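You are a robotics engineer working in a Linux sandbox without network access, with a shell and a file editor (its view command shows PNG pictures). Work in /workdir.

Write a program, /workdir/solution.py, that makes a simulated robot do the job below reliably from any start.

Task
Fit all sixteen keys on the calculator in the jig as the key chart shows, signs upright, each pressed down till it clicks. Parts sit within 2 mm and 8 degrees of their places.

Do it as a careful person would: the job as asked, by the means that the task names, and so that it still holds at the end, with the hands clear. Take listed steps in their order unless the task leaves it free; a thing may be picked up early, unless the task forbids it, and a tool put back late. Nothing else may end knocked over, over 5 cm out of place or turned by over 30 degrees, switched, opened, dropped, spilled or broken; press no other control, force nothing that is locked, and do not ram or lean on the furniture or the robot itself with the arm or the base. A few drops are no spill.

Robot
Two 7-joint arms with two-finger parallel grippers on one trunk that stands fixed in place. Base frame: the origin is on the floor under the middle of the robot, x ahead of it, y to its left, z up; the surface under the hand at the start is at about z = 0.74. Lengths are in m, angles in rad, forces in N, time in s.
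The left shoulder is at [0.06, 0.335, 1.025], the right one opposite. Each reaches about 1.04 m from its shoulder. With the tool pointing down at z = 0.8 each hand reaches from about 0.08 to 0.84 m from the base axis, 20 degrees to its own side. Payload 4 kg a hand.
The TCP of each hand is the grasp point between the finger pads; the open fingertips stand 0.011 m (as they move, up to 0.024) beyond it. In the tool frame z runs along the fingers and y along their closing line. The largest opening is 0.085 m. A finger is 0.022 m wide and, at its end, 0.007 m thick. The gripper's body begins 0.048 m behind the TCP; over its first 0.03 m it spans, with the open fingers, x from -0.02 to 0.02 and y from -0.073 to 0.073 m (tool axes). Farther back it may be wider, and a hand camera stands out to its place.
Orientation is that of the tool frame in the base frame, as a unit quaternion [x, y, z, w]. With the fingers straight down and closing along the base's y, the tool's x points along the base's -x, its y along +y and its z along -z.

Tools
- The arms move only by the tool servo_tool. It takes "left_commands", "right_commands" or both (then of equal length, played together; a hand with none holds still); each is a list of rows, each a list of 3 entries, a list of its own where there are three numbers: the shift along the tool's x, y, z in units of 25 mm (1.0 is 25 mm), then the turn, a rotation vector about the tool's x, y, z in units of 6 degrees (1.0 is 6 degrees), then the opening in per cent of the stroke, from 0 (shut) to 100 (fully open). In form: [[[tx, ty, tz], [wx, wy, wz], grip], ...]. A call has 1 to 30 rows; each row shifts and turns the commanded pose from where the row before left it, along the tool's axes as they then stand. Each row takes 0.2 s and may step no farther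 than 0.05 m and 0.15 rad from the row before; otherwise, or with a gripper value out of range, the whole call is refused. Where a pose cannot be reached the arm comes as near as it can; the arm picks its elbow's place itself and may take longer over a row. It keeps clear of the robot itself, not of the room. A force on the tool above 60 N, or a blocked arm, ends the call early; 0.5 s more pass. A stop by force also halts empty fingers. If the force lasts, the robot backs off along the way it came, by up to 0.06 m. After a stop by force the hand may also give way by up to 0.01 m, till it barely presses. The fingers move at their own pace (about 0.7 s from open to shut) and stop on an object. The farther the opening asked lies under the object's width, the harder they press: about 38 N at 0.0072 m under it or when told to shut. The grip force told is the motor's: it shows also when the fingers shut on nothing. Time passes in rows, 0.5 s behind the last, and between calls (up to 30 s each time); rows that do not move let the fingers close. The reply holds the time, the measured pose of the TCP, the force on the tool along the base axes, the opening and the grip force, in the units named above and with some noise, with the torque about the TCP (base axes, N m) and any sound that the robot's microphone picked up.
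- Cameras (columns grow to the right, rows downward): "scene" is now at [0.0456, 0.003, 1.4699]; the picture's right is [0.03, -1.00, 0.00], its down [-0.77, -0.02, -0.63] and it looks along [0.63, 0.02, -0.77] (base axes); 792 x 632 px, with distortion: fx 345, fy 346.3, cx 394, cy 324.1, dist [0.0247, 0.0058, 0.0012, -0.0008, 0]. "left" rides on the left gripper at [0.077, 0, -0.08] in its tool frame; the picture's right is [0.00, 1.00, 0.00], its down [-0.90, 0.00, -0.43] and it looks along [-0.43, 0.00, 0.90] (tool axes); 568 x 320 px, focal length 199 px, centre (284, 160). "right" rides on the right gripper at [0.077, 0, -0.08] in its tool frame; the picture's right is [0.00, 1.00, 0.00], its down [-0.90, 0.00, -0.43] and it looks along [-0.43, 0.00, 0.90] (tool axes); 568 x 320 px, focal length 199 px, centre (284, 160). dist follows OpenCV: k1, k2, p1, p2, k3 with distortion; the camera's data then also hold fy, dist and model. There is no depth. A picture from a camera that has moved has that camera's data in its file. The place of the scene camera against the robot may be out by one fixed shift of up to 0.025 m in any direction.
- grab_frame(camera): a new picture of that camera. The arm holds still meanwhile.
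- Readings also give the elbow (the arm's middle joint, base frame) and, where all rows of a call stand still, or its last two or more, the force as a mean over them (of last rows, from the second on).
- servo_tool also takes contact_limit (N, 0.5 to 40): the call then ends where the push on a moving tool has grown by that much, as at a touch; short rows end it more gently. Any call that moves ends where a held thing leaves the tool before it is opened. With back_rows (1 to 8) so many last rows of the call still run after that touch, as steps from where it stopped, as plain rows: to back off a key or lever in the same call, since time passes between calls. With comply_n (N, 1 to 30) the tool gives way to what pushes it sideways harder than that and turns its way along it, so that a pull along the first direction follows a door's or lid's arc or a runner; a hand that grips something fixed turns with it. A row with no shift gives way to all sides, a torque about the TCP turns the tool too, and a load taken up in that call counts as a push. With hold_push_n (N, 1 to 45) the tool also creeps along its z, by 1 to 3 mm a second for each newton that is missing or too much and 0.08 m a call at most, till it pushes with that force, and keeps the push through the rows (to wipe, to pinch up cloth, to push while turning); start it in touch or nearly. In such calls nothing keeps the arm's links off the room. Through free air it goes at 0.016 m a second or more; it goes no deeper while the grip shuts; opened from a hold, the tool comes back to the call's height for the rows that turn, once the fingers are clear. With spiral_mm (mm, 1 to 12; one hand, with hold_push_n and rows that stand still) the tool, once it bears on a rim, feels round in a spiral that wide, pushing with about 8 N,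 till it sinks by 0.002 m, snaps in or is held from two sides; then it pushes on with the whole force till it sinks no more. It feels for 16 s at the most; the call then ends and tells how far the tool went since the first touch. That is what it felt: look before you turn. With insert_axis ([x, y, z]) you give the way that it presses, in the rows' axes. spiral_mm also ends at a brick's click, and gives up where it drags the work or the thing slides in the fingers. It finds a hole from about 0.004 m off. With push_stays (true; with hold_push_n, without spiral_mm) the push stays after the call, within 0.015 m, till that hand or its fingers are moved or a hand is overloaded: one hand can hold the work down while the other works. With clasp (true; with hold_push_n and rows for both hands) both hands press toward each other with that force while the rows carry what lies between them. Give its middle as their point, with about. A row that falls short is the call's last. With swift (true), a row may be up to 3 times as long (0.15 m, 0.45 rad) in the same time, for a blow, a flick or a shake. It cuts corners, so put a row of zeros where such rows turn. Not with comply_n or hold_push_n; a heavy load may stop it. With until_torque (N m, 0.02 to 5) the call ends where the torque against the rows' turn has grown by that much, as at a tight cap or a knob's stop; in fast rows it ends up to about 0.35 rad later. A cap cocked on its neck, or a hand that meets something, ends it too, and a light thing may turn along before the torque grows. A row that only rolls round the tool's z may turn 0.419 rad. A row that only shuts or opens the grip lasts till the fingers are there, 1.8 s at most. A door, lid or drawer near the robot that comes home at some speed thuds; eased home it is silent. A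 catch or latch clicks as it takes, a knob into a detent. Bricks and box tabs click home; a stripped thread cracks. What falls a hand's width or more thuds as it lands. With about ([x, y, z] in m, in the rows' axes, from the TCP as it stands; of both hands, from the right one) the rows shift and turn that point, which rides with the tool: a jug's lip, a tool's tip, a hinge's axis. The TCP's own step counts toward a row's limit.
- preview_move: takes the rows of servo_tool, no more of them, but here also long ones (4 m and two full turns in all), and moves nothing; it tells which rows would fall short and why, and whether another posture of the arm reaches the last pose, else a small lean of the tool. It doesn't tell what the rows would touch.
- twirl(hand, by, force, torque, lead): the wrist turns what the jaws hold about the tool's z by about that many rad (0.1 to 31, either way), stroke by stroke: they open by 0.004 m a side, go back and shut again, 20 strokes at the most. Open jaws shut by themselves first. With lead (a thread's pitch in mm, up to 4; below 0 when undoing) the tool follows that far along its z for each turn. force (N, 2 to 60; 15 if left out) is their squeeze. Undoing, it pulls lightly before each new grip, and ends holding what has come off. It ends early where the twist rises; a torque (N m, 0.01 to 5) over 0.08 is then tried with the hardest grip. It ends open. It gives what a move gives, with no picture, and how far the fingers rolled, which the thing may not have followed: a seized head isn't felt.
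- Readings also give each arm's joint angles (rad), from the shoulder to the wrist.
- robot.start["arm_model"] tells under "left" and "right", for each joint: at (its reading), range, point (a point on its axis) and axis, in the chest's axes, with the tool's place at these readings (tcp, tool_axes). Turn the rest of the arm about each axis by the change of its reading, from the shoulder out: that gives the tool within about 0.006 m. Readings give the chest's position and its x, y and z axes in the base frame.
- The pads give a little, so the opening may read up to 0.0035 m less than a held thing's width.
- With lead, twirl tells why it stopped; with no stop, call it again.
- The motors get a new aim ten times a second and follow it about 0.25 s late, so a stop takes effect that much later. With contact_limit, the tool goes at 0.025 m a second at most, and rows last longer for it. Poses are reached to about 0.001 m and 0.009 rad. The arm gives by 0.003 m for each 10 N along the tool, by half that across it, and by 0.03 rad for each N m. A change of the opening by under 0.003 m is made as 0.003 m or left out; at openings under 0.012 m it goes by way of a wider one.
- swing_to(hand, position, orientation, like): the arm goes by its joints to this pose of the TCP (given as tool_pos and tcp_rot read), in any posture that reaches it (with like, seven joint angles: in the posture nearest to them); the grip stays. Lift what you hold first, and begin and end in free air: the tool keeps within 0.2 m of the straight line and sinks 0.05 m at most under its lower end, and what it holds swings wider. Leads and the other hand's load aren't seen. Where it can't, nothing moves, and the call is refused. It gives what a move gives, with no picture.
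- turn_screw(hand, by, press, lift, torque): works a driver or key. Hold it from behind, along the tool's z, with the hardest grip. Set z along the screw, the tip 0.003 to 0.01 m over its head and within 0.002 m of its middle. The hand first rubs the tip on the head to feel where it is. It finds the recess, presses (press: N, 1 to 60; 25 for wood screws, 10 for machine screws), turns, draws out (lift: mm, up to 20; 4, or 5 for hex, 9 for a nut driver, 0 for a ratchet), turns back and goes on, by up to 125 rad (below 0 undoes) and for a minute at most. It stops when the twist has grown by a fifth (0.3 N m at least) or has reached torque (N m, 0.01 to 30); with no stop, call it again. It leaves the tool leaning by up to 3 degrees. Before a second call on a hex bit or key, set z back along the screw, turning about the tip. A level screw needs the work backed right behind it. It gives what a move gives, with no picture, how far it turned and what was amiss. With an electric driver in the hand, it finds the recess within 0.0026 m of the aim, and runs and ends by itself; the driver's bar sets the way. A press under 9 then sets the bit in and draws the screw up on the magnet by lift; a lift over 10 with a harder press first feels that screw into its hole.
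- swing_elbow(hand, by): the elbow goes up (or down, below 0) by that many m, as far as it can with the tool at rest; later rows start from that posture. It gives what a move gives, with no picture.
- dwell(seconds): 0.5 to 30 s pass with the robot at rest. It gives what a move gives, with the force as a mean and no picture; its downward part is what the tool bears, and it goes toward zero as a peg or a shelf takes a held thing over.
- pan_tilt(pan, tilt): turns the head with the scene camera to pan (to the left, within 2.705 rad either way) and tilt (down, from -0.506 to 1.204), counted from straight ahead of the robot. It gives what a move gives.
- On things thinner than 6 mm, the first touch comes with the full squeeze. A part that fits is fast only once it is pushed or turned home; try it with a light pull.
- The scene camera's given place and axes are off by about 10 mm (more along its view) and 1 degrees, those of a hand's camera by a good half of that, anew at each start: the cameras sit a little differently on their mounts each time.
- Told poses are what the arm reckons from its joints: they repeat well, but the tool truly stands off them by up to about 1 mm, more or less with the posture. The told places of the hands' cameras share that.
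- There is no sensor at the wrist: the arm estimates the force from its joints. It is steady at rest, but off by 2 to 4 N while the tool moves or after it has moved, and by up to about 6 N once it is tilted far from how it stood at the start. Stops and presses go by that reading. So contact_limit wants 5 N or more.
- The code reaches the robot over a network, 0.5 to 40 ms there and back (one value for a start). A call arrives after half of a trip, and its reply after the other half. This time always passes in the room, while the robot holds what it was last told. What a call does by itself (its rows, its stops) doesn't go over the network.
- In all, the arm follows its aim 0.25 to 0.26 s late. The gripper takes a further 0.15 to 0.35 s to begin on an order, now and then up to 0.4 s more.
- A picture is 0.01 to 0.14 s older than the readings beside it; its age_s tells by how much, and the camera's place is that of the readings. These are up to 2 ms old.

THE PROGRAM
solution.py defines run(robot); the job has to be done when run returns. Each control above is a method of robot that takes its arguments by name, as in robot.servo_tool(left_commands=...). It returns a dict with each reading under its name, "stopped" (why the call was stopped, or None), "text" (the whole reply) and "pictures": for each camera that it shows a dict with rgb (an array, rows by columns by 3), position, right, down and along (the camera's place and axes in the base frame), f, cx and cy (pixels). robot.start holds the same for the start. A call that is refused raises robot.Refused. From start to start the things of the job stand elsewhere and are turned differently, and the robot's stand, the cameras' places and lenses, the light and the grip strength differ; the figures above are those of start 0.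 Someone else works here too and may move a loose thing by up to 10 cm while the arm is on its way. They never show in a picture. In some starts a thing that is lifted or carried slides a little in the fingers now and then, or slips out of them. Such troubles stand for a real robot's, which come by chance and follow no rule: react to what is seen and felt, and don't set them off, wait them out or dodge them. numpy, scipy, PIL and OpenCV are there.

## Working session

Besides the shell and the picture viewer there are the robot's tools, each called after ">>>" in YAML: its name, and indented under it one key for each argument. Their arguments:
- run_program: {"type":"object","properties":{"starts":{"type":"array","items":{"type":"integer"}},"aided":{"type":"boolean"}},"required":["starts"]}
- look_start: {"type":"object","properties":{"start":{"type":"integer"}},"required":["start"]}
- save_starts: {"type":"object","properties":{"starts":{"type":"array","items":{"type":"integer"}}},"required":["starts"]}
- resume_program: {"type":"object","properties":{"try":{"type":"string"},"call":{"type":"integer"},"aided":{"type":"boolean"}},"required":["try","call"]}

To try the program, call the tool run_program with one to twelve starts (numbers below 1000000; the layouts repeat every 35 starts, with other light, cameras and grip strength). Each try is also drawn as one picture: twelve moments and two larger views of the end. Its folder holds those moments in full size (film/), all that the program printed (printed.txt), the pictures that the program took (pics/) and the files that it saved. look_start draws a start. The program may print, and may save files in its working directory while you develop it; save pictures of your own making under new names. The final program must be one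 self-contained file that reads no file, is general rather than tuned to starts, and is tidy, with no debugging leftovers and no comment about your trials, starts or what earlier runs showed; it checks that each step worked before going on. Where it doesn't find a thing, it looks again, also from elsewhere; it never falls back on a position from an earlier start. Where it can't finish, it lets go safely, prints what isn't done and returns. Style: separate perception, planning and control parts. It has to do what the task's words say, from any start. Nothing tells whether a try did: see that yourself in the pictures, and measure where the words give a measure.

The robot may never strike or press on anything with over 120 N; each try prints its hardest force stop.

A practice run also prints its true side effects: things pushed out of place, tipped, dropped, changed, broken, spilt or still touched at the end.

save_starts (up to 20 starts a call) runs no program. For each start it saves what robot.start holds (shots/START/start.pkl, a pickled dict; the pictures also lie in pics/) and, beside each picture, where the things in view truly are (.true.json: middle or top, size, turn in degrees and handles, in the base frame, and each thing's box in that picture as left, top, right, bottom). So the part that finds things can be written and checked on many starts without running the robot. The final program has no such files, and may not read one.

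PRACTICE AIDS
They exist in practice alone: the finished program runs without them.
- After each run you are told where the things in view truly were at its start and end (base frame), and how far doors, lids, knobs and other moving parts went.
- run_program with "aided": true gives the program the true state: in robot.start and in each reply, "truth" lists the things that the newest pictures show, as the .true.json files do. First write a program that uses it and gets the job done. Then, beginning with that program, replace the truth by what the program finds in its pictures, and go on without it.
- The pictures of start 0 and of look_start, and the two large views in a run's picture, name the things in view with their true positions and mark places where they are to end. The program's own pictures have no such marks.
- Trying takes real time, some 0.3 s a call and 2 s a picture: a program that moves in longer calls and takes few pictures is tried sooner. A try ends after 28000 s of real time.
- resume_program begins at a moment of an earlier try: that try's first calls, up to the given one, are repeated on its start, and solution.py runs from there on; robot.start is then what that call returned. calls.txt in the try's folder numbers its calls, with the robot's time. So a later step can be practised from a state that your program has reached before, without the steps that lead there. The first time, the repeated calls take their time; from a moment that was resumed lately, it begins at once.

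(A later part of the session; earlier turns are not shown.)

>>> run_program:
  starts: [65,66,117,125,112,123,137,482913]

```text
start 65: the program ran to its end; ended at 775 s after 689 calls; force stops 0; side effects: none; picture: runs/021_start65/film.png
truly, at the start (base frame, m): seven key middle [0.478, 0.108, 0.75], turned -7.0 degrees; eight key middle [0.658, 0.003, 0.75], turned 36.0 degrees; nine key middle [0.597, 0.429, 0.75], turned 42.0 degrees; divide key middle [0.46, 0.193, 0.75], turned -28.0 degrees; four key middle [0.697, 0.393, 0.75], turned 124.0 degrees; five key middle [0.734, -0.103, 0.75], turned -95.0 degrees; six key middle [0.436, 0.127, 0.75], turned 19.0 degrees; times key middle [0.67, -0.206, 0.75], turned -59.0 degrees; one key middle [0.54, -0.171, 0.75], turned 110.0 degrees; two key middle [0.472, 0.298, 0.75], turned -109.0 degrees; three key middle [0.663, 0.2, 0.75], turned 67.0 degrees; minus key middle [0.588, 0.002, 0.75], turned -176.0 degrees; clear key middle [0.49, 0.052, 0.75], turned -7.0 degrees; zero key middle [0.811, 0.38, 0.75], turned 89.0 degrees; equals key middle [0.498, 0.235, 0.75], turned 79.0 degrees; plus key middle [0.455, -0.024, 0.75], turned -76.0 degrees
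truly, at the end (base frame, m): seven key middle [0.631, 0.14, 0.766], turned -90.0 degrees; eight key middle [0.631, 0.113, 0.766], turned -90.0 degrees; nine key middle [0.631, 0.086, 0.766], turned -90.0 degrees; divide key middle [0.631, 0.06, 0.766], turned 90.0 degrees; four key middle [0.609, 0.14, 0.766], turned -90.0 degrees; five key middle [0.609, 0.114, 0.766], turned -90.0 degrees; six key middle [0.609, 0.087, 0.766], turned -90.0 degrees; times key middle [0.609, 0.06, 0.766], turned 90.0 degrees; one key middle [0.587, 0.14, 0.766], turned -90.0 degrees; two key middle [0.587, 0.114, 0.766], turned -90.0 degrees; three key middle [0.587, 0.086, 0.766], turned -89.0 degrees; minus key middle [0.587, 0.059, 0.766], turned 90.0 degrees; clear key middle [0.565, 0.141, 0.766], turned -89.0 degrees; zero key middle [0.565, 0.113, 0.766], turned -90.0 degrees; equals key middle [0.565, 0.086, 0.766], turned -91.0 degrees; plus key middle [0.565, 0.059, 0.766], turned 90.0 degrees
setback: the key at [0.48 0.11 0.75] has been moved
setback: a key has slid in the fingers
all sixteen keys are fitted

start 66: the program ran to its end; ended at 597 s after 548 calls; force stops 0; side effects: none; picture: runs/021_start66/film.png
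truly, at the start (base frame, m): seven key middle [0.554, 0.384, 0.75], turned 172.0 degrees; eight key middle [0.747, 0.159, 0.75], turned 165.0 degrees; nine key middle [0.609, 0.147, 0.75], turned -139.0 degrees; divide key middle [0.604, -0.057, 0.75], turned -97.0 degrees; four key middle [0.803, 0.273, 0.75], turned 85.0 degrees; five key middle [0.751, -0.005, 0.75], turned 142.0 degrees; six key middle [0.716, -0.213, 0.75], turned 56.0 degrees; times key middle [0.453, 0.042, 0.75], turned -33.0 degrees; one key middle [0.477, -0.143, 0.75], turned 3.0 degrees; two key middle [0.489, 0.097, 0.75], turned 177.0 degrees; three key middle [0.503, 0.051, 0.75], turned -129.0 degrees; minus key middle [0.49, 0.198, 0.75], turned 114.0 degrees; clear key middle [0.392, -0.115, 0.75], turned 97.0 degrees; zero key middle [0.775, 0.349, 0.75], turned -73.0 degrees; equals key middle [0.462, 0.25, 0.75], turned 18.0 degrees; plus key middle [0.464, -0.069, 0.75], turned -50.0 degrees
truly, at the end (base frame, m): seven key middle [0.631, 0.09, 0.766], turned -91.0 degrees; eight key middle [0.631, 0.063, 0.766], turned -91.0 degrees; nine key middle [0.631, 0.036, 0.766], turned -90.0 degrees; divide key middle [0.631, 0.009, 0.766], turned 90.0 degrees; four key middle [0.609, 0.09, 0.766], turned -90.0 degrees; five key middle [0.609, 0.063, 0.766], turned -93.0 degrees; six key middle [0.609, 0.036, 0.766], turned -90.0 degrees; times key middle [0.609, 0.009, 0.766], turned 90.0 degrees; one key middle [0.587, 0.09, 0.766], turned -90.0 degrees; two key middle [0.587, 0.063, 0.766], turned -89.0 degrees; three key middle [0.587, 0.036, 0.766], turned -90.0 degrees; minus key middle [0.587, 0.009, 0.766], turned -90.0 degrees; clear key middle [0.565, 0.09, 0.766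], turned -90.0 degrees; zero key middle [0.565, 0.063, 0.766], turned 90.0 degrees; equals key middle [0.565, 0.036, 0.766], turned -90.0 degrees; plus key middle [0.565, 0.009, 0.766], turned 90.0 degrees
all sixteen keys are fitted

start 117: the program ran to its end; ended at 1018 s after 820 calls; force stops 0; side effects: none; picture: runs/021_start117/film.png
truly, at the start (base frame, m): seven key middle [0.691, 0.146, 0.749], turned -53.0 degrees; eight key middle [0.746, 0.143, 0.75], turned 44.0 degrees; nine key middle [0.595, 0.206, 0.749], turned 99.0 degrees; divide key middle [0.504, 0.031, 0.75], turned -111.0 degrees; four key middle [0.466, 0.155, 0.75], turned 19.0 degrees; five key middle [0.673, -0.217, 0.75], turned 129.0 degrees; six key middle [0.529, 0.134, 0.75], turned 146.0 degrees; times key middle [0.476, -0.093, 0.75], turned 11.0 degrees; one key middle [0.633, -0.046, 0.753], turned -174.0 degrees; two key middle [0.489, 0.204, 0.75], turned 37.0 degrees; three key middle [0.804, 0.318, 0.75], turned 0.0 degrees; minus key middle [0.548, 0.085, 0.75], turned -151.0 degrees; clear key middle [0.571, -0.212, 0.75], turned -99.0 degrees; zero key middle [0.462, 0.013, 0.75], turned 164.0 degrees; equals key middle [0.634, 0.329, 0.748], turned 177.0 degrees; plus key middle [0.796, -0.058, 0.75], turned -154.0 degrees
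truly, at the end (base frame, m): seven key middle [0.681, 0.091, 0.766], turned -90.0 degrees; eight key middle [0.681, 0.064, 0.766], turned -90.0 degrees; nine key middle [0.681, 0.037, 0.766], turned -90.0 degrees; divide key middle [0.681, 0.01, 0.766], turned 90.0 degrees; four key middle [0.659, 0.091, 0.766], turned -90.0 degrees; five key middle [0.659, 0.064, 0.766], turned -90.0 degrees; six key middle [0.659, 0.037, 0.766], turned -93.0 degrees; times key middle [0.659, 0.01, 0.766], turned -90.0 degrees; one key middle [0.637, 0.091, 0.766], turned -90.0 degrees; two key middle [0.637, 0.064, 0.766], turned -90.0 degrees; three key middle [0.637, 0.037, 0.766], turned -90.0 degrees; minus key middle [0.637, 0.01, 0.766], turned 90.0 degrees; clear key middle [0.615, 0.091, 0.766], turned -91.0 degrees; zero key middle [0.615, 0.064, 0.766], turned -90.0 degrees; equals key middle [0.615, 0.037, 0.766], turned 91.0 degrees; plus key middle [0.615, 0.01, 0.766], turned 90.0 degrees
setback: no readable key at [0.55 0.09 0.75]
all sixteen keys are fitted

start 125: the program ran to its end; ended at 900 s after 693 calls; force stops 0; side effects: none; picture: runs/021_start125/film.png
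truly, at the start (base frame, m): seven key middle [0.474, 0.164, 0.75], turned -112.0 degrees; eight key middle [0.511, 0.1, 0.75], turned 102.0 degrees; nine key middle [0.732, 0.237, 0.751], turned 4.0 degrees; divide key middle [0.592, -0.175, 0.75], turned -7.0 degrees; four key middle [0.576, 0.386, 0.75], turned 133.0 degrees; five key middle [0.677, -0.188, 0.75], turned 14.0 degrees; six key middle [0.498, -0.019, 0.75], turned 101.0 degrees; times key middle [0.582, -0.234, 0.75], turned 14.0 degrees; one key middle [0.748, -0.014, 0.75], turned 29.0 degrees; two key middle [0.434, 0.29, 0.75], turned -147.0 degrees; three key middle [0.736, 0.117, 0.75], turned -99.0 degrees; minus key middle [0.818, -0.175, 0.75], turned 24.0 degrees; clear key middle [0.734, -0.074, 0.75], turned 134.0 degrees; zero key middle [0.664, 0.371, 0.75], turned 40.0 degrees; equals key middle [0.447, 0.218, 0.75], turned 12.0 degrees; plus key middle [0.601, -0.05, 0.755], turned -93.0 degrees
truly, at the end (base frame, m): seven key middle [0.631, 0.14, 0.766], turned -90.0 degrees; eight key middle [0.631, 0.113, 0.766], turned -90.0 degrees; nine key middle [0.631, 0.086, 0.766], turned -90.0 degrees; divide key middle [0.631, 0.06, 0.766], turned 90.0 degrees; four key middle [0.609, 0.14, 0.766], turned -90.0 degrees; five key middle [0.609, 0.114, 0.766], turned -90.0 degrees; six key middle [0.609, 0.086, 0.766], turned -89.0 degrees; times key middle [0.609, 0.059, 0.766], turned -92.0 degrees; one key middle [0.587, 0.14, 0.766], turned -90.0 degrees; two key middle [0.587, 0.113, 0.766], turned -94.0 degrees; three key middle [0.587, 0.086, 0.766], turned -90.0 degrees; minus key middle [0.587, 0.06, 0.766], turned -90.0 degrees; clear key middle [0.565, 0.141, 0.766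], turned -90.0 degrees; zero key middle [0.565, 0.113, 0.766], turned -90.0 degrees; equals key middle [0.565, 0.087, 0.766], turned -90.0 degrees; plus key middle [0.565, 0.059, 0.766], turned 92.0 degrees
all sixteen keys are fitted

start 112: the program ran to its end; ended at 1180 s after 1119 calls; force stops 0; side effects: none; picture: runs/021_start112/film.png
truly, at the start (base frame, m): seven key middle [0.744, 0.305, 0.75], turned -66.0 degrees; eight key middle [0.557, 0.193, 0.75], turned -44.0 degrees; nine key middle [0.544, 0.046, 0.75], turned -172.0 degrees; divide key middle [0.524, -0.091, 0.75], turned 137.0 degrees; four key middle [0.795, -0.051, 0.75], turned -13.0 degrees; five key middle [0.789, -0.33, 0.75], turned 87.0 degrees; six key middle [0.538, -0.179, 0.75], turned 32.0 degrees; times key middle [0.795, -0.142, 0.75], turned -113.0 degrees; one key middle [0.693, -0.093, 0.75], turned 98.0 degrees; two key middle [0.765, 0.096, 0.753], turned -177.0 degrees; three key middle [0.652, 0.269, 0.75], turned -12.0 degrees; minus key middle [0.689, 0.087, 0.756], turned -7.0 degrees; clear key middle [0.774, -0.263, 0.75], turned -122.0 degrees; zero key middle [0.54, -0.018, 0.75], turned -123.0 degrees; equals key middle [0.508, 0.191, 0.75], turned 12.0 degrees; plus key middle [0.467, -0.227, 0.75], turned 33.0 degrees
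truly, at the end (base frame, m): seven key middle [0.681, 0.04, 0.766], turned -89.0 degrees; eight key middle [0.681, 0.013, 0.766], turned -89.0 degrees; nine key middle [0.681, -0.013, 0.766], turned -90.0 degrees; divide key middle [0.681, -0.04, 0.766], turned -90.0 degrees; four key middle [0.659, 0.041, 0.766], turned -89.0 degrees; five key middle [0.86, -0.347, 0.748], turned 79.0 degrees; six key middle [0.659, -0.013, 0.766], turned -90.0 degrees; times key middle [0.659, -0.04, 0.766], turned 90.0 degrees; one key middle [0.637, 0.041, 0.766], turned -90.0 degrees; two key middle [0.637, 0.013, 0.766], turned -90.0 degrees; three key middle [0.637, -0.014, 0.766], turned -89.0 degrees; minus key middle [0.637, -0.041, 0.766], turned 91.0 degrees; clear key middle [0.615, 0.041, 0.766], turned -90.0 degrees; zero key middle [0.615, 0.014, 0.766], turned 90.0 degrees; equals key middle [0.615, -0.014, 0.766], turned -90.0 degrees; plus key middle [0.615, -0.04, 0.766], turned -90.0 degrees
setback: the key at [ 0.79 -0.33  0.75] has been moved
setback: no grip for the key at [ 0.86 -0.35  0.75]
setback: no grip for the key at [ 0.86 -0.35  0.75]
setback: no grip for the key at [ 0.86 -0.35  0.75]
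setback: no grip for the key at [ 0.86 -0.35  0.75]
setback: no grip for the key at [ 0.86 -0.35  0.75]
setback: no grip for the key at [ 0.86 -0.35  0.75]
setback: no grip for the key at [ 0.86 -0.35  0.75]
setback: no grip for the key at [ 0.86 -0.35  0.75]
setback: no grip for the key at [ 0.86 -0.35  0.75]
not done: the keys in (row, column) [(2, 2)]

start 123: the program ran to its end; ended at 1152 s after 835 calls; force stops 0; side effects: none; picture: runs/021_start123/film.png
truly, at the start (base frame, m): seven key middle [0.418, 0.239, 0.75], turned 73.0 degrees; eight key middle [0.474, 0.332, 0.75], turned 89.0 degrees; nine key middle [0.723, 0.352, 0.75], turned -82.0 degrees; divide key middle [0.452, -0.009, 0.75], turned 86.0 degrees; four key middle [0.729, 0.168, 0.75], turned -10.0 degrees; five key middle [0.688, -0.1, 0.755], turned -82.0 degrees; six key middle [0.497, 0.002, 0.75], turned -52.0 degrees; times key middle [0.43, 0.136, 0.75], turned 143.0 degrees; one key middle [0.484, 0.159, 0.75], turned 127.0 degrees; two key middle [0.646, 0.364, 0.75], turned 48.0 degrees; three key middle [0.547, 0.332, 0.748], turned 10.0 degrees; minus key middle [0.768, -0.074, 0.75], turned -67.0 degrees; clear key middle [0.436, -0.115, 0.75], turned 110.0 degrees; zero key middle [0.463, 0.274, 0.75], turned -89.0 degrees; equals key middle [0.43, 0.035, 0.75], turned -108.0 degrees; plus key middle [0.6, -0.174, 0.75], turned 73.0 degrees
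truly, at the end (base frame, m): seven key middle [0.631, 0.14, 0.766], turned -90.0 degrees; eight key middle [0.631, 0.113, 0.766], turned -90.0 degrees; nine key middle [0.631, 0.086, 0.766], turned -90.0 degrees; divide key middle [0.631, 0.059, 0.766], turned -90.0 degrees; four key middle [0.609, 0.14, 0.766], turned -90.0 degrees; five key middle [0.609, 0.113, 0.766], turned -91.0 degrees; six key middle [0.609, 0.086, 0.766], turned -89.0 degrees; times key middle [0.609, 0.059, 0.766], turned -90.0 degrees; one key middle [0.587, 0.14, 0.766], turned -90.0 degrees; two key middle [0.587, 0.113, 0.766], turned -90.0 degrees; three key middle [0.587, 0.086, 0.766], turned -90.0 degrees; minus key middle [0.587, 0.059, 0.766], turned 90.0 degrees; clear key middle [0.565, 0.14, 0.766], turned -89.0 degrees; zero key middle [0.565, 0.113, 0.766], turned 90.0 degrees; equals key middle [0.565, 0.086, 0.766], turned 89.0 degrees; plus key middle [0.565, 0.059, 0.766], turned -90.0 degrees
setback: no readable key at [0.47 0.33 0.75]
all sixteen keys are fitted

start 137: the program ran to its end; ended at 769 s after 614 calls; force stops 0; side effects: none; picture: runs/021_start137/film.png
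truly, at the start (base frame, m): seven key middle [0.754, 0.258, 0.75], turned 86.0 degrees; eight key middle [0.639, 0.201, 0.755], turned 89.0 degrees; nine key middle [0.378, -0.014, 0.75], turned 158.0 degrees; divide key middle [0.498, -0.267, 0.75], turned -176.0 degrees; four key middle [0.51, 0.286, 0.75], turned -173.0 degrees; five key middle [0.693, 0.029, 0.75], turned 63.0 degrees; six key middle [0.439, 0.028, 0.75], turned -73.0 degrees; times key middle [0.7, -0.11, 0.75], turned 104.0 degrees; one key middle [0.574, -0.105, 0.75], turned 33.0 degrees; two key middle [0.4, 0.271, 0.75], turned -26.0 degrees; three key middle [0.448, 0.157, 0.75], turned 123.0 degrees; minus key middle [0.428, -0.29, 0.75], turned -143.0 degrees; clear key middle [0.428, -0.123, 0.75], turned -110.0 degrees; zero key middle [0.426, -0.062, 0.75], turned -135.0 degrees; equals key middle [0.703, 0.19, 0.75], turned -75.0 degrees; plus key middle [0.555, -0.303, 0.75], turned 36.0 degrees
truly, at the end (base frame, m): seven key middle [0.581, 0.041, 0.766], turned -90.0 degrees; eight key middle [0.581, 0.014, 0.766], turned -90.0 degrees; nine key middle [0.582, -0.013, 0.766], turned -90.0 degrees; divide key middle [0.582, -0.04, 0.766], turned 90.0 degrees; four key middle [0.559, 0.041, 0.766], turned -90.0 degrees; five key middle [0.559, 0.014, 0.766], turned -90.0 degrees; six key middle [0.56, -0.013, 0.766], turned -90.0 degrees; times key middle [0.56, -0.04, 0.766], turned -90.0 degrees; one key middle [0.537, 0.041, 0.766], turned -90.0 degrees; two key middle [0.537, 0.014, 0.766], turned -91.0 degrees; three key middle [0.538, -0.012, 0.766], turned -91.0 degrees; minus key middle [0.538, -0.04, 0.766], turned 90.0 degrees; clear key middle [0.515, 0.041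, 0.766], turned -90.0 degrees; zero key middle [0.515, 0.014, 0.766], turned 90.0 degrees; equals key middle [0.515, -0.013, 0.766], turned 90.0 degrees; plus key middle [0.516, -0.04, 0.766], turned -91.0 degrees
all sixteen keys are fitted

start 482913: the program ran to its end; ended at 1184 s after 863 calls; force stops 0; side effects: none; picture: runs/021_start482913/film.png
truly, at the start (base frame, m): seven key middle [0.418, 0.239, 0.75], turned 73.0 degrees; eight key middle [0.474, 0.332, 0.75], turned 89.0 degrees; nine key middle [0.723, 0.352, 0.75], turned -82.0 degrees; divide key middle [0.452, -0.009, 0.75], turned 86.0 degrees; four key middle [0.729, 0.168, 0.75], turned -10.0 degrees; five key middle [0.688, -0.1, 0.755], turned -82.0 degrees; six key middle [0.497, 0.002, 0.75], turned -52.0 degrees; times key middle [0.43, 0.136, 0.75], turned 143.0 degrees; one key middle [0.484, 0.159, 0.75], turned 127.0 degrees; two key middle [0.646, 0.364, 0.75], turned 48.0 degrees; three key middle [0.547, 0.332, 0.748], turned 10.0 degrees; minus key middle [0.768, -0.074, 0.75], turned -67.0 degrees; clear key middle [0.436, -0.115, 0.75], turned 110.0 degrees; zero key middle [0.463, 0.274, 0.75], turned -89.0 degrees; equals key middle [0.43, 0.035, 0.75], turned -108.0 degrees; plus key middle [0.6, -0.174, 0.75], turned 73.0 degrees
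truly, at the end (base frame, m): seven key middle [0.631, 0.141, 0.766], turned -91.0 degrees; eight key middle [0.631, 0.113, 0.766], turned -90.0 degrees; nine key middle [0.631, 0.087, 0.766], turned -90.0 degrees; divide key middle [0.631, 0.059, 0.766], turned -90.0 degrees; four key middle [0.609, 0.14, 0.766], turned -89.0 degrees; five key middle [0.609, 0.114, 0.766], turned -91.0 degrees; six key middle [0.609, 0.087, 0.766], turned -90.0 degrees; times key middle [0.609, 0.06, 0.766], turned -90.0 degrees; one key middle [0.587, 0.14, 0.766], turned -90.0 degrees; two key middle [0.587, 0.113, 0.766], turned -90.0 degrees; three key middle [0.587, 0.087, 0.766], turned -90.0 degrees; minus key middle [0.587, 0.06, 0.766], turned 90.0 degrees; clear key middle [0.565, 0.141, 0.766], turned -90.0 degrees; zero key middle [0.565, 0.113, 0.766], turned 89.0 degrees; equals key middle [0.565, 0.086, 0.766], turned 90.0 degrees; plus key middle [0.565, 0.06, 0.766], turned -90.0 degrees
setback: no readable key at [0.48 0.16 0.75]
all sixteen keys are fitted
```

View /workdir/runs/021_start112/film.png

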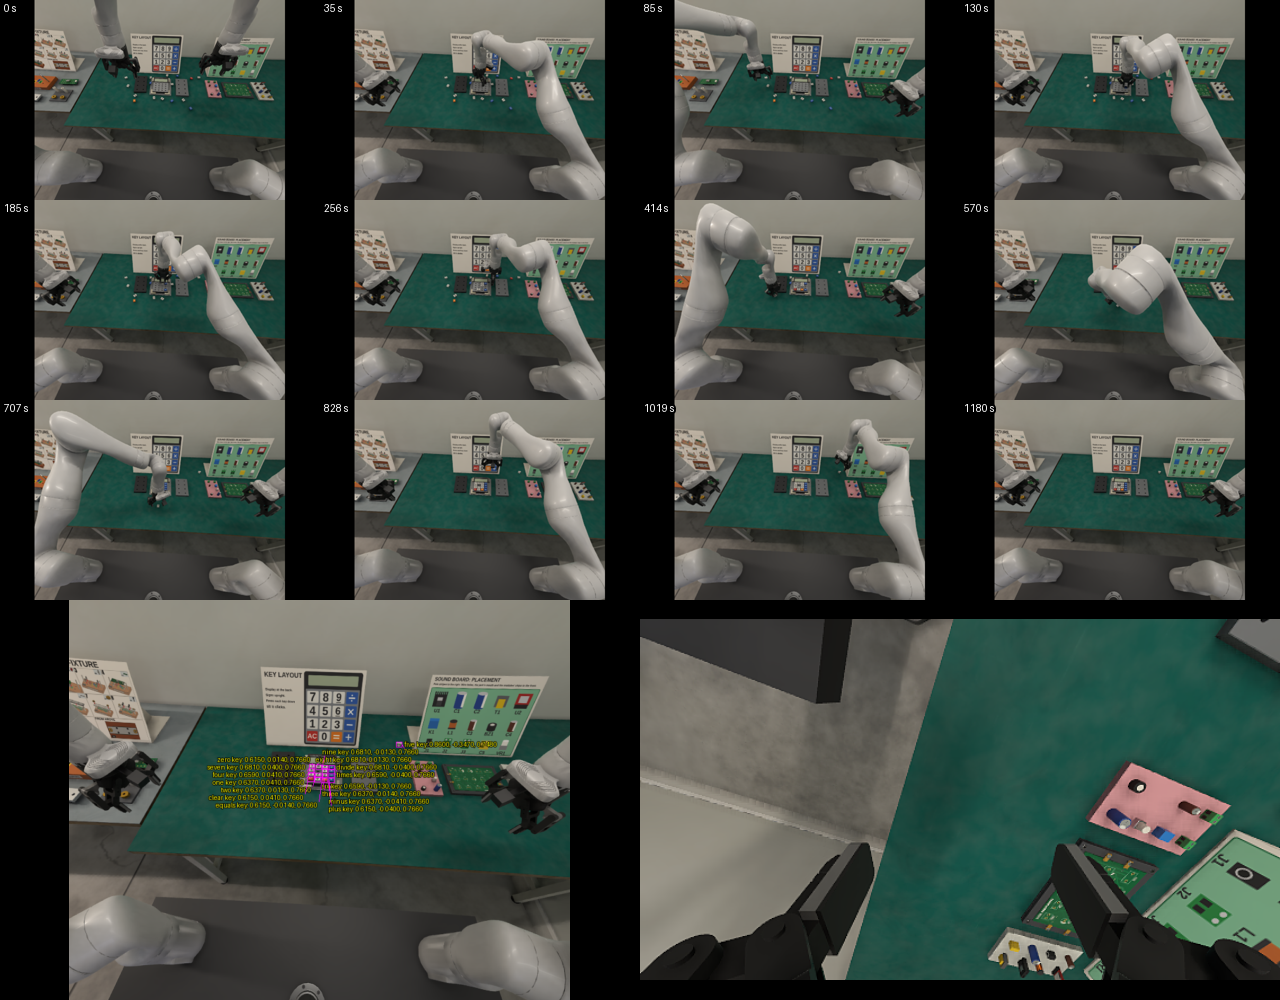

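```bash
cd /workdir && ls runs/021_start112 && ls runs/021_start112/pics | wc -l && cat runs/021_start112/printed.txt && head -5 runs/021_start112/calls.txt && cat parts/46_grasp.py
```

```text
calls.txt
film
film.png
pics
printed.txt
solution.py
526
setback: the key at [ 0.79 -0.33  0.75] has been moved
setback: no grip for the key at [ 0.86 -0.35  0.75]
setback: no grip for the key at [ 0.86 -0.35  0.75]
setback: no grip for the key at [ 0.86 -0.35  0.75]
setback: no grip for the key at [ 0.86 -0.35  0.75]
setback: no grip for the key at [ 0.86 -0.35  0.75]
setback: no grip for the key at [ 0.86 -0.35  0.75]
setback: no grip for the key at [ 0.86 -0.35  0.75]
setback: no grip for the key at [ 0.86 -0.35  0.75]
setback: no grip for the key at [ 0.86 -0.35  0.75]
not done: the keys in (row, column) [(2, 2)]
1 2.6 s servo_tool
2 5.1 s servo_tool
3 8.0 s servo_tool
4 8.0 s grab_frame
5 8.1 s preview_move


# =============================================================================
# Planning: how to take a key and where to bring it
# =============================================================================

SEATING_DEPTH = 5.5 * MM  # how far the fingertips reach down the cap's sides, to stay above fitted keys
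FINGER_HALF_WIDTH = 11 * MM
SLACK = 4.5 * MM  # between a pad and the key before the grip
TIP_CLEARANCE = 1.2 * MM  # between a fingertip's corner and what the key rests on
TIP_OFFSETS = np.array(list(itertools.product((6, 4, 2, 0.5, -1, -2.5, -4), np.arange(-15, 15.1, 1.5)))) * MM
AXES = np.vstack([np.eye(3), -np.eye(3)])


@dataclass(eq=False)
class Pinch:
    """A way to set the pads on a part of a key: along one of its axes, or askew to that about the stem."""
    part: np.ndarray
    axis: np.ndarray
    skew: float = 0.0

    @property
    def line(self):
        """The closing line in the key's frame."""
        return turn(UP, self.skew) @ self.axis

    @property
    def middle(self):
        return self.part.mean(axis=0)

    @property
    def width(self):
        return np.ptp(self.part, axis=0) @ abs(self.line)

    def holds(self, gap):
        """Whether the fingers stand at this part's width; a key taken askew may turn square to them."""
        return np.ptp(self.part, axis=0) @ abs(self.axis) - 4 * MM < gap < self.width + 4 * MM

    def hold(self, along, tip):
        """The tool's pose in the key's frame, for fingers that point along and end at the point tip."""
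        line = self.line
        return Pose(np.column_stack([np.cross(line, along), line, along]), tip - along * fingertip(self.width))


SQUARE_PINCHES = [Pinch(CAP, axis) for axis in AXES[[0, 1, 3, 4]]]
AWKWARD_PINCHES = ([Pinch(STEM, axis) for axis in AXES[[0, 3]]] + [Pinch(CORE, axis) for axis in AXES[[2, 5]]]
                   + [Pinch(CAP, pinch.axis, skew) for pinch in SQUARE_PINCHES for skew in np.radians((30, -30))])


@dataclass
class Plan:
    """One carry of a key. hold is the tool's pose in the key's frame, and goal the key's pose at the end."""
    hand: str
    pinch: Pinch
    hold: Pose
    goal: Pose = None
    seats: bool = False
    slack: float = SLACK

    @property
    def opening(self):
        return self.pinch.width + 2 * self.slack


def seating_hold(pinch, lean, aside):
    """A hold on the top of the cap; the fingers may lean about their closing line and stand aside."""
    along = turn(pinch.line, lean) @ -UP
    shift = along * (1, 1, 0) * 0.012 + np.cross(pinch.line, UP) * aside
    return pinch.hold(along, shift - UP * (SEATING_DEPTH - FINGER_HALF_WIDTH * abs(np.sin(lean))))


def at_ease(hand, tool):
    """Whether the arm reaches this pose and the one 40 mm above it."""
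    return posture(hand, tool).feasible and posture(hand, tool.raised(0.04)).feasible


def pointing(hand, target, roll):
    """The pose that has the shut fingertips at a point, leant no more than the reach asks."""
    sideways = np.cross(outward(hand, target), UP)
    turns = [tool_rot(bearing(hand, target) + roll * SIDE[hand], sideways * lean) for lean in np.arange(0, 0.5, 0.05)]
    poses = [Pose(rot, target - rot[:, 2] * fingertip(0)) for rot in turns]
    return next((pose for pose in poses if at_ease(hand, pose)), poses[-1])


def fit_fingers(scene, key, plan):
    """Narrow the opening till the hand has room at the key; the room, below 0 where it has none."""
    tool = key.pose @ plan.hold
    rooms = {}
    for plan.slack in (SLACK, 3 * MM, 2 * MM):
        rooms[plan.slack] = room(scene, [tool, tool.raised(0.012)], plan.opening, without=key)
        if not -5 * MM < rooms[plan.slack] < 1.5 * MM:
            break
    plan.slack = max(rooms, key=lambda slack: rooms[slack] + 0.2 * slack)
    return rooms[plan.slack] - 0.8 * MM


def cramped(plan, clearance):
    """A cost for little room around the fingers."""
    return 2 * (SLACK - plan.slack) / MM + max(0.0, 4 - clearance / MM)


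def strain(plan, key):
    """A cost for a wrist that comes near its stops."""
    rolls = [posture(plan.hand, pose @ plan.hold).roll for pose in (key.pose, plan.goal)]
    return sum(6 * max(0.0, abs(roll - np.pi) - 2.6) + 0.1 * abs(roll - np.pi) for roll in rolls)


def cheapest(options, complete):
    """The best plan: options are (least cost, ...), and complete makes (further cost, plan) of one, or None."""
    best, best_cost = None, np.inf
    for cost, *option in sorted(options, key=lambda option: option[0]):
        if cost >= best_cost:
            break
        further, plan = complete(*option) or (np.inf, None)
        if cost + further < best_cost:
            best, best_cost = plan, cost + further
    return best


def plan_seating(scene, key, busy_hand, dislike):
    """The best carry that takes an upright key straight to its socket, or None."""
    goal = scene.frame @ seat(key.cell)

    def complete(hand, pinch, lean, aside):
        plan = Plan(hand, pinch, seating_hold(pinch, lean, aside), goal, seats=True)
        if at_ease(hand, key.pose @ plan.hold) and at_ease(hand, goal.raised(0.01) @ plan.hold):
            clearance = fit_fingers(scene, key, plan)
            if clearance > 0 and room(scene, [goal.raised(0.012) @ plan.hold], plan.opening, key) > 0:
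                return cramped(plan, clearance) + strain(plan, key) + dislike(plan), plan
        return None
    return cheapest([(abs(degrees) / 2 + abs(aside) / 2 + 2.5 * (hand != busy_hand),
                      hand, pinch, np.radians(degrees), aside * MM)
                     for hand in HANDS for pinch in SQUARE_PINCHES
                     for degrees in range(-16, 17, 4) for aside in (0, 4, -4)], complete)


def free_spots(scene, key):
    """Points on the open bench where a key can be set down, the handiest first."""
    spots = scene.frame(plane_grid((0.44, 0.2), 0.02).reshape(-1, 3) + (0, -0.2, 0))
    ring = 0.07 * np.array([turn(UP, angle)[:, 0] for angle in np.arange(12) * np.pi / 6])
    spots = spots[(scene.clutter_top(spots[:, None] + ring) <= scene.bench).all(axis=1)]
    gaps = np.min([solid.distance(spots + UP * 0.01) for solid in scene.solids(key.middle, 2.0, key)], axis=0)
    costs = 4 * np.maximum(0.09 - gaps, 0) + np.linalg.norm(spots - (0.47, 0, scene.bench), axis=1)
    chosen = []
    for spot in spots[gaps > 0.035][np.argsort(costs[gaps > 0.035])]:
        if len(chosen) < 3 and all(np.linalg.norm(spot - other) > 0.07 for other in chosen):
            chosen.append(spot)
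    return chosen


def tops_about(line):
    """The axes of a key that can be brought to point up by a turn about a closing line."""
    return AXES[abs(AXES @ line) < 0.05]


def relay_options(key, busy_hand):
    """Ways to take a key and set it down, each with a cost for leaning hands and for the tilt that remains.

    The key turns about the closing line, as the hand's lean changes between taking it and setting it down.
    A lean above 0 brings the camera under the hand, where it has little room.
    """
    for pinch in SQUARE_PINCHES + AWKWARD_PINCHES:
        line = pinch.line
        level = key.pose.rot @ line
        if abs(level[2]) > 0.72:
            continue
        plumb = key.pose.rot.T @ unit(level * level[2] - UP)
        for lean, top in itertools.product(np.radians(np.arange(-60, 41, 10)), tops_about(line)):
            along = turn(line, -lean) @ plumb
            end_lean = np.arctan2(np.cross(along, -top) @ line, -along @ top)
            if np.radians(-66) < end_lean < np.radians(41):
                cost = (np.degrees(np.arccos(top[2])) / 3 + 10 * abs(level[2]) + 20 * (pinch in AWKWARD_PINCHES)
                        + sum((12 if angle > 0 else 5) * angle ** 2 for angle in (lean, end_lean)))
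                for hand in HANDS:
                    yield cost + 2.5 * (hand != busy_hand), hand, pinch, along, top


def fingertip_places(pinch, along, tops):
    """Where the fingertips can end, each place with a cost, the firmest grip first.

    Whichever of the key's directions tops points up, they stay above what it rests on.
    """
    line, size = pinch.line, np.ptp(pinch.part, axis=0)
    pad = np.array([along, np.cross(line, along)])
    tips = pinch.middle + TIP_OFFSETS @ pad
    ends = np.array([x * pad[1] + y * line for x in (-FINGER_HALF_WIDTH, FINGER_HALF_WIDTH)
                     for y in (-pinch.width / 2, pinch.width / 2)])
    heights = [tips @ top + (ends @ top).min() - (KEY_CORNERS @ top).min() for top in tops]
    clear = np.min(heights, axis=0) > TIP_CLEARANCE
    if pinch.part is STEM:
        clear &= (tips[:, 2] + ends[:, 2].max() < CAP[0, 2] - TIP_CLEARANCE) & (along[2] > -0.05)
    inside = (np.indices((9, 9, 9)).reshape(3, -1).T - 4) / 9 * size @ pad.T
    covered = (inside[:, 0] < TIP_OFFSETS[:, :1]) & (abs(inside[:, 1] - TIP_OFFSETS[:, 1:]) < FINGER_HALF_WIDTH)
    areas = covered.mean(axis=1) * size.prod() / (size @ abs(pinch.axis)) / MM ** 2
    costs = np.maximum(150 - areas, 0) / 12 + np.linalg.norm(TIP_OFFSETS - (0.004, 0), axis=1) / (4 * MM)
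    return [(costs[k], tips[k]) for k in np.argsort(costs) if clear[k] and areas[k] > 28]


def plan_relay(scene, key, busy_hand, dislike):
    """The best carry that sets a key down on the open bench, upright or else nearer to it; or None."""
    spots = free_spots(scene, key)

    def complete(hand, pinch, along, top):
        if not at_ease(hand, key.pose @ pinch.hold(along, pinch.middle)):
            return None
        blocked = []
        for cost, tip in fingertip_places(pinch, along, (key.pose.rot[2], top)):
            if len(blocked) < 12 and all(np.linalg.norm(tip - other) > depth for other, depth in blocked):
                plan = Plan(hand, pinch, pinch.hold(along, tip))
                clearance = fit_fingers(scene, key, plan)
                if clearance > 0:
                    plan.goal = resting_place(scene, key, plan, top, spots)
                    return plan.goal and (cost + cramped(plan, clearance) + strain(plan, key) + dislike(plan), plan)
                blocked.append((tip, max(-clearance, 1.8 * MM)))
        return None
    return cheapest(relay_options(key, busy_hand), complete)


def resting_place(scene, key, plan, top, spots):
    """A pose on one of the spots in which the key's axis top points up and the hand has room; or None."""
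    lying = np.array([np.roll(top, 1), np.cross(top, np.roll(top, 1)), top])
    height = -(KEY_CORNERS @ top).min()
    for spot in spots:
        poses = [Pose(turn(UP, yaw) @ lying, spot + UP * height) for yaw in np.radians(np.arange(0, 360, 15))]
        poses = [pose for pose in poses if at_ease(plan.hand, pose @ plan.hold)]
        for pose in sorted(poses, key=lambda pose: posture(plan.hand, pose @ plan.hold).awkwardness)[:5]:
            if room(scene, [pose @ plan.hold], plan.opening, without=key) > 0.8 * MM:
                return pose
    return None
```

```bash
cd /workdir && cat parts/44_room.py parts/40_reach.py parts/90_job.py
```

```text
# =============================================================================
# Planning: room for the hand
# =============================================================================

HAND_BOXES = [box(-40, 40, -45, 45, -150, -78), box(-48, 48, -48, 48, -360, -150),
              box(62, 96, -17, 17, -112, -72), box(0, 78, -48, 48, -188, -138)]


@functools.lru_cache(maxsize=None)
def hand_shape(gap_mm):
    """Points on the hand in the tool frame, and the room that each needs beyond what a fingertip needs."""
    pads, backs, joints, links = zip(*(finger_boxes(gap_mm * MM, side) for side in (1, -1)))
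    half = 55 + 0.22 * gap_mm
    palm = box(-20, 20, -half, half, -78, -36)
    parts = [(pads, 3.2 * MM, 0.0), (backs, 6 * MM, 0.0), (joints + links, 11 * MM, 2 * MM),
             ([palm] + HAND_BOXES, 17 * MM, 6 * MM)]
    clouds = [(surface(extent, spacing), extra) for extents, spacing, extra in parts for extent in extents]
    return np.vstack([cloud for cloud, _ in clouds]), np.concatenate([[extra] * len(cloud) for cloud, extra in clouds])


def room(scene, tools, gap, without=None, load=None):
    """The least clearance, 20 mm at most, of the hand at these poses, with a key held at the pose load."""
    points, extra = hand_shape(round(gap / MM))
    if load is not None:
        key = load(np.vstack([surface(CAP, 5 * MM), surface(STEM, 5 * MM)]))
        points, extra = np.vstack([points, key]), np.append(extra, np.zeros(len(key)))
    points, extra = np.vstack([tool(points) for tool in tools]), np.tile(extra, len(tools))
    least = min(0.02, (points[:, 2] - scene.clutter_top(points) - extra).min())
    for solid in scene.solids(tools[0].pos, 2.0, without):
        low, high = solid.corners.min(axis=0) - 0.026, solid.corners.max(axis=0) + 0.026
        near = np.flatnonzero(points[:, 2] < high[2])
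        near = near[((points[near] > low) & (points[near] < high)).all(axis=1)]
        if len(near):
            least = min(least, (solid.distance(points[near]) - extra[near]).min())
    return least


def outward(hand, point):
    """The level direction from the shoulder to a point."""
    return unit((point - SHOULDERS[hand]) * (1, 1, 0))


def bearing(hand, point):
    """The yaw of the tool at which its camera points to the shoulder."""
    return np.arctan2(*outward(hand, point)[1::-1])


def hub(scene):
    """A point over the open bench in front of the jig, where a hand can turn."""
    return scene.frame((0, -0.13, 0.17))


def routes(scene, hand, start, roll, goal):
    """Ways from one pose to another, as lists of poses: up, across and down, the lowest first."""
    def at(pose, height):
        return pose.raised(max(0.0, height - pose.pos[2]))

    def over_hub(pose):
        yaw = yaw_and_lean(pose.rot)[0] + bearing(hand, hub(scene)) - bearing(hand, pose.pos)
        return Pose(tool_rot(yaw), hub(scene))
    heights = scene.bench + np.array([0.05, 0.065, 0.08, 0.1, 0.13, 0.17, 0.22])
    heights = np.unique(np.maximum(heights, min(start.pos[2], goal.pos[2])))
    for detour in ([], [over_hub(start), over_hub(goal)]):
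        for height in heights:
            yield thread(hand, [start, at(start, height), *detour, at(goal, height), goal], roll)


def thread(hand, poses, roll, step=0.045):
    """A path through these poses (the first left out) that keeps the wrist between its stops."""
    path = []
    for last, pose in zip(poses, poses[1:]):
        if last.angle_to(pose) > 1e-4 or np.linalg.norm(pose.pos - last.pos) > 1e-5:
            turning = last.angle_to(pose) > 0.03
            leg = glide_within_stops(hand, last, roll, pose) if turning else glide(last, pose, 0, step)
            roll = np.unwrap([roll] + [posture(hand, between).roll for between in [last] + leg])[-1]
            path += leg
    return path or [poses[-1]]


def plumb_with(pose, other):
    """Whether one pose lies straight above or below the other."""
    return np.linalg.norm((pose.pos - other.pos)[:2]) + 0.05 * pose.angle_to(other) <= 2 * MM


def passable(scene, start, path, gap, load=None):
    """Whether the hand stays clear on a path; straight up from its start and down to its end it may pass close."""
    poses = [pose for last, end in zip([start] + path, path) for pose in glide(last, end, 0, 0.012)]
    across = [pose for pose in poses if not plumb_with(pose, start) and not plumb_with(pose, path[-1])]
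    if not across:
        return True
    ends = min(room(scene, [pose], gap, load=load) for pose in (across[0], across[-1]))
    return ends > 3 * MM and room(scene, across, gap, load=load) > min(7 * MM, ends - MM)


def viewpoint(hand, target, yaw, distance, lean=None, drop=0.0):
    """The tool pose at which the camera sees the target, leant as far as the reach asks; or None."""
    sideways = np.cross(outward(hand, target), UP)
    for rotation in [lean] if lean is not None else [sideways * angle for angle in np.radians(np.arange(0, 46, 5))]:
        rot = tool_rot(yaw, rotation)
        eye = Pose(rot) @ CAMERA_MOUNT
        pose = Pose(rot, target - eye.rot @ unit(np.array([0, drop, 1.0])) * distance - eye.pos)
        if posture(hand, pose).feasible:
            return pose
    return None


def viewpoints(scene, hand, roll, spot, views):
    """Where to look at a spot from nearby; first the sides that nothing hides and these pictures do not show."""
    fixtures = [solid for solid in scene.fixtures if solid.distance(spot) < 0.1]
    around = spot + plane_grid((0.024, 0.024), 0.008).reshape(-1, 3)
    known = [unit(view.eye.pos - spot) for view in views]
    options = []
    for yaw in bearing(hand, spot) + np.radians(np.arange(25, 340, 22)):
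        for distance in (0.15, 0.18, 0.22):
            pose = viewpoint(hand, spot, yaw, distance, drop=0.1)
            if pose is not None and room(scene, [pose], STROKE) > 0.012:
                eye = (pose @ CAMERA_MOUNT).pos
                hidden = np.any([solid.crosses(around, eye, -MM) for solid in fixtures] or [[False]], axis=0).mean()
                novelty = min([0.65] + [np.linalg.norm(unit(eye - spot) - other) for other in known])
                slant = max(0.0, 0.8 - unit(eye - spot)[2])
                effort = 0.02 * abs(posture(hand, pose).roll - roll) + 2 * distance
                options.append((hidden + slant + effort - novelty, pose))
                break
    return [pose for _, pose in sorted(options, key=lambda option: option[0])]


# =============================================================================
# Planning: what the arms reach
# =============================================================================

SHOULDERS = {"left": np.array([0.06, 0.335, 1.025]), "right": np.array([0.06, -0.335, 1.025])}
SIDE = {"left": 1.0, "right": -1.0}
UPPER_ARM, FOREARM, WRIST_TO_TCP = 0.4208, 0.3143, 0.3095
FULL_REACH = 0.722


@dataclass
class Posture:
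    """The elbow-up posture for a tool pose. Roll runs from stop (0) to stop (2 pi)."""
    stretch: float
    swing: float
    bend: float
    roll: float
    joints: list

    @property
    def feasible(self):
        return (0.27 < self.stretch < FULL_REACH and 0.22 < self.bend < 1.9
                and abs(self.swing) < 1.9 and 0.15 < self.roll < 2 * np.pi - 0.15)

    @property
    def awkwardness(self):
        return (((self.stretch - 0.52) / 0.15) ** 2 + ((self.bend - 1.0) / 0.6) ** 2 + self.swing ** 2
                + ((self.roll - np.pi) / 2.8) ** 4)


def posture(hand, pose):
    along = pose.rot[:, 2]
    span = pose.pos - WRIST_TO_TCP * along - SHOULDERS[hand]
    stretch = np.linalg.norm(span)
    out, left = span / stretch, unit(np.cross(UP, span))
    reach = min(stretch, UPPER_ARM + FOREARM - 1e-4)
    rise = np.arccos(np.clip((UPPER_ARM ** 2 + reach ** 2 - FOREARM ** 2) / (2 * UPPER_ARM * reach), -1, 1))
    upper = np.cos(rise) * out + np.sin(rise) * np.cross(out, left)
    fore = unit(reach * out - UPPER_ARM * upper)
    hinge = unit(np.cross(fore, along))
    swing = np.arctan2(np.cross(left, hinge) @ fore, left @ hinge)
    bend = np.arccos(np.clip(fore @ along, -1, 1))
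    roll = np.arctan2(np.cross(pose.rot[:, 1], hinge) @ along, hinge @ pose.rot[:, 1]) % (2 * np.pi)
    side = SIDE[hand]
    joints = [-side * np.arctan2(span[1], span[0]), np.arccos(upper[2]), 0.0,
              np.arccos(np.clip(upper @ fore, -1, 1)), side * swing, bend, side * (np.pi - roll)]
    return Posture(stretch, swing, bend, roll, [float(q) for q in joints])


def glide(start, end, laps=0, step=0.045):
    """Poses from start (left out) to end; yaw goes the short way plus whole laps."""
    (yaw0, lean0), (yaw1, lean1) = yaw_and_lean(start.rot), yaw_and_lean(end.rot)
    sweep = wrap(yaw1 - yaw0) + 2 * np.pi * laps
    count = max(1, np.linalg.norm(end.pos - start.pos) / step,
                (abs(sweep) + np.linalg.norm(lean1 - lean0)) / 0.14)
    shares = np.linspace(0, 1, int(np.ceil(count)) + 1)[1:]
    return [Pose(tool_rot(yaw0 + s * sweep, lean0 + s * (lean1 - lean0)),
                 start.pos + s * (end.pos - start.pos)) for s in shares]


def glide_within_stops(hand, start, roll, end):
    """The glide whose way round keeps the wrist between its stops."""
    def overrun(path):
        rolls = np.unwrap([roll] + [posture(hand, pose).roll for pose in [start] + path])
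        return abs(rolls[-1] - np.pi)
    return min((glide(start, end, laps) for laps in (0, 1, -1)), key=overrun)


# =============================================================================
# Control: the job
# =============================================================================

MOST_SURVEYS, MOST_FRUITLESS = 30, 7


def twice_at_most(step, crew):
    """Do a step, and do it over after a setback."""
    try:
        return step(crew)
    except Setback as setback:
        print(f"setback: {setback}")
        log('SETBACK', setback)  #DEV
        return step(crew)


class Job:
    """Surveys the bench and fits the keys it finds; after each setback it surveys again."""

    def __init__(self, crew):
        self.crew = crew
        self.last_seen = None  # where a missing key is sought first
        self.troubles = []  # (place, plan or None) of each setback

    @property
    def scene(self):
        return self.crew.scene

    def troubles_at(self, key):
        return [plan for place, plan in self.troubles if np.linalg.norm((place - key.middle)[:2]) < 0.015]

    def next_key(self):
        """Keys on the calculator come first, troublesome and tipped ones last."""
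        def rank(key):
            on_calculator = key.middle[2] > self.scene.bench + DECK_HEIGHT
            return (len(self.troubles_at(key)) - on_calculator, not key.upright,
                    self.crew.handiest(key.middle) != self.crew.busy.hand, key.middle[0])
        return min(self.scene.loose, key=rank)

    def plan(self, key):
        failed = [plan for plan in self.troubles_at(key) if plan is not None]

        def dislike(plan):
            return sum(8.0 for other in failed if other.hand == plan.hand and other.hold.angle_to(plan.hold) < 0.3)
        request = self.scene, key, self.crew.busy.hand, dislike
        return (plan_seating(*request) if key.upright else None) or plan_relay(*request)

    def fit(self, key):
        """Bring one key to its socket, by way of the open bench if it has to be turned or handed on."""
        for _ in range(5):
            place, plan, carry = key.middle, None, None
            log('KEY', pp(key.pose))  #DEV
            try:
                study(self.crew, key)
                if key.cell is not None and stands_in_its_socket(self.scene, key):
                    self.scene.loose.remove(key)
                    press_home(self.crew, key.cell)
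                    return
                plan = self.plan(key)
                if plan is None:
                    raise Setback(f"no grip for the key at {place.round(2)}")
                log('  plan', plan.hand, 'seats' if plan.seats else 'relay', plan.pinch.width * 1000, np.degrees(plan.pinch.skew), plan.slack * 1000, 'lean', *[np.degrees(np.arcsin(-(pose @ plan.hold).rot[2, 0])) for pose in (key.pose, plan.goal)], 'tip', plan.hold((0, 0, 0.024)) * 1000, pp(plan.goal), self.crew.arms[plan.hand].read('joint angles'))  #DEV
                carry = Carry(self.crew, key, plan)
                carry.pick()
                if plan.seats:
                    carry.fit()
                    log('FITTED', NAMES[CELLS.index(key.cell)], len(self.scene.fitted), clock())  #DEV
                    return
                carry.put_down(plan.goal)
            except Setback:
                self.troubles.append((place, plan))
                self.last_seen = self.crew.busy.pose.pos
                if carry:
                    carry.give_up()
                raise
        raise Setback("a key does not come upright")

    def work(self):
        views = twice_at_most(prepare, self.crew)
        TAG[0] = 'chart'  #DEV
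        twice_at_most(read_chart, self.crew)
        self.last_seen = self.scene.frame.pos
        fruitless = 0
        for number in range(MOST_SURVEYS):
            before = len(self.scene.fitted)
            try:
                survey(self.crew, views, number)
                if self.scene.missing > 0:
                    comb(self.crew, self.last_seen)
                while self.scene.loose:
                    self.fit(self.next_key())
                if len(self.scene.fitted) == len(CELLS):
                    self.check()
            except Setback as setback:
                print(f"setback: {setback}")
                log('SETBACK', setback)  #DEV
            views, fruitless = [], 0 if len(self.scene.fitted) > before else fruitless + 1
            if len(self.scene.fitted) == len(CELLS) or fruitless == MOST_FRUITLESS:
                return

    def check(self):
        """Look at the calculator from several sides, and strike off each key that is not seen in its place."""
        scene, views = self.scene, []
        TAG[0] = 'check'  #DEV
        middle = scene.frame((0, 0, DECK_HEIGHT))
        arm = self.crew.use(self.crew.handiest(middle))
        for roll in (1.0, 3.1, 5.2):
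            views += self.crew.look_from(arm, [viewpoint(arm.hand, middle, bearing(arm.hand, middle) + roll, 0.16)])
        for cell in CELLS:
            if not seen_seated(scene, views, cell):
                if not seen_seated(scene, self.crew.look_at(scene.frame(seat(cell).pos), views), cell):
                    del scene.fitted[cell]


def run(robot):
    crew = Crew(robot)
    try:
        Job(crew).work()
    except Setback as setback:
        print(f"stopped: {setback}")
        log('STOPPED', setback)  #DEV
    except TimeUp: print('TIME UP'); return  #DEV
    crew.withdraw()
    fitted = crew.scene.fitted if crew.scene else {}
    undone = [(row + 1, column + 1) for row, column in CELLS if (row, column) not in fitted]
    log('END', undone, clock())  #DEV
    print(f"not done: the keys in (row, column) {undone}" if undone else "all sixteen keys are fitted")
```

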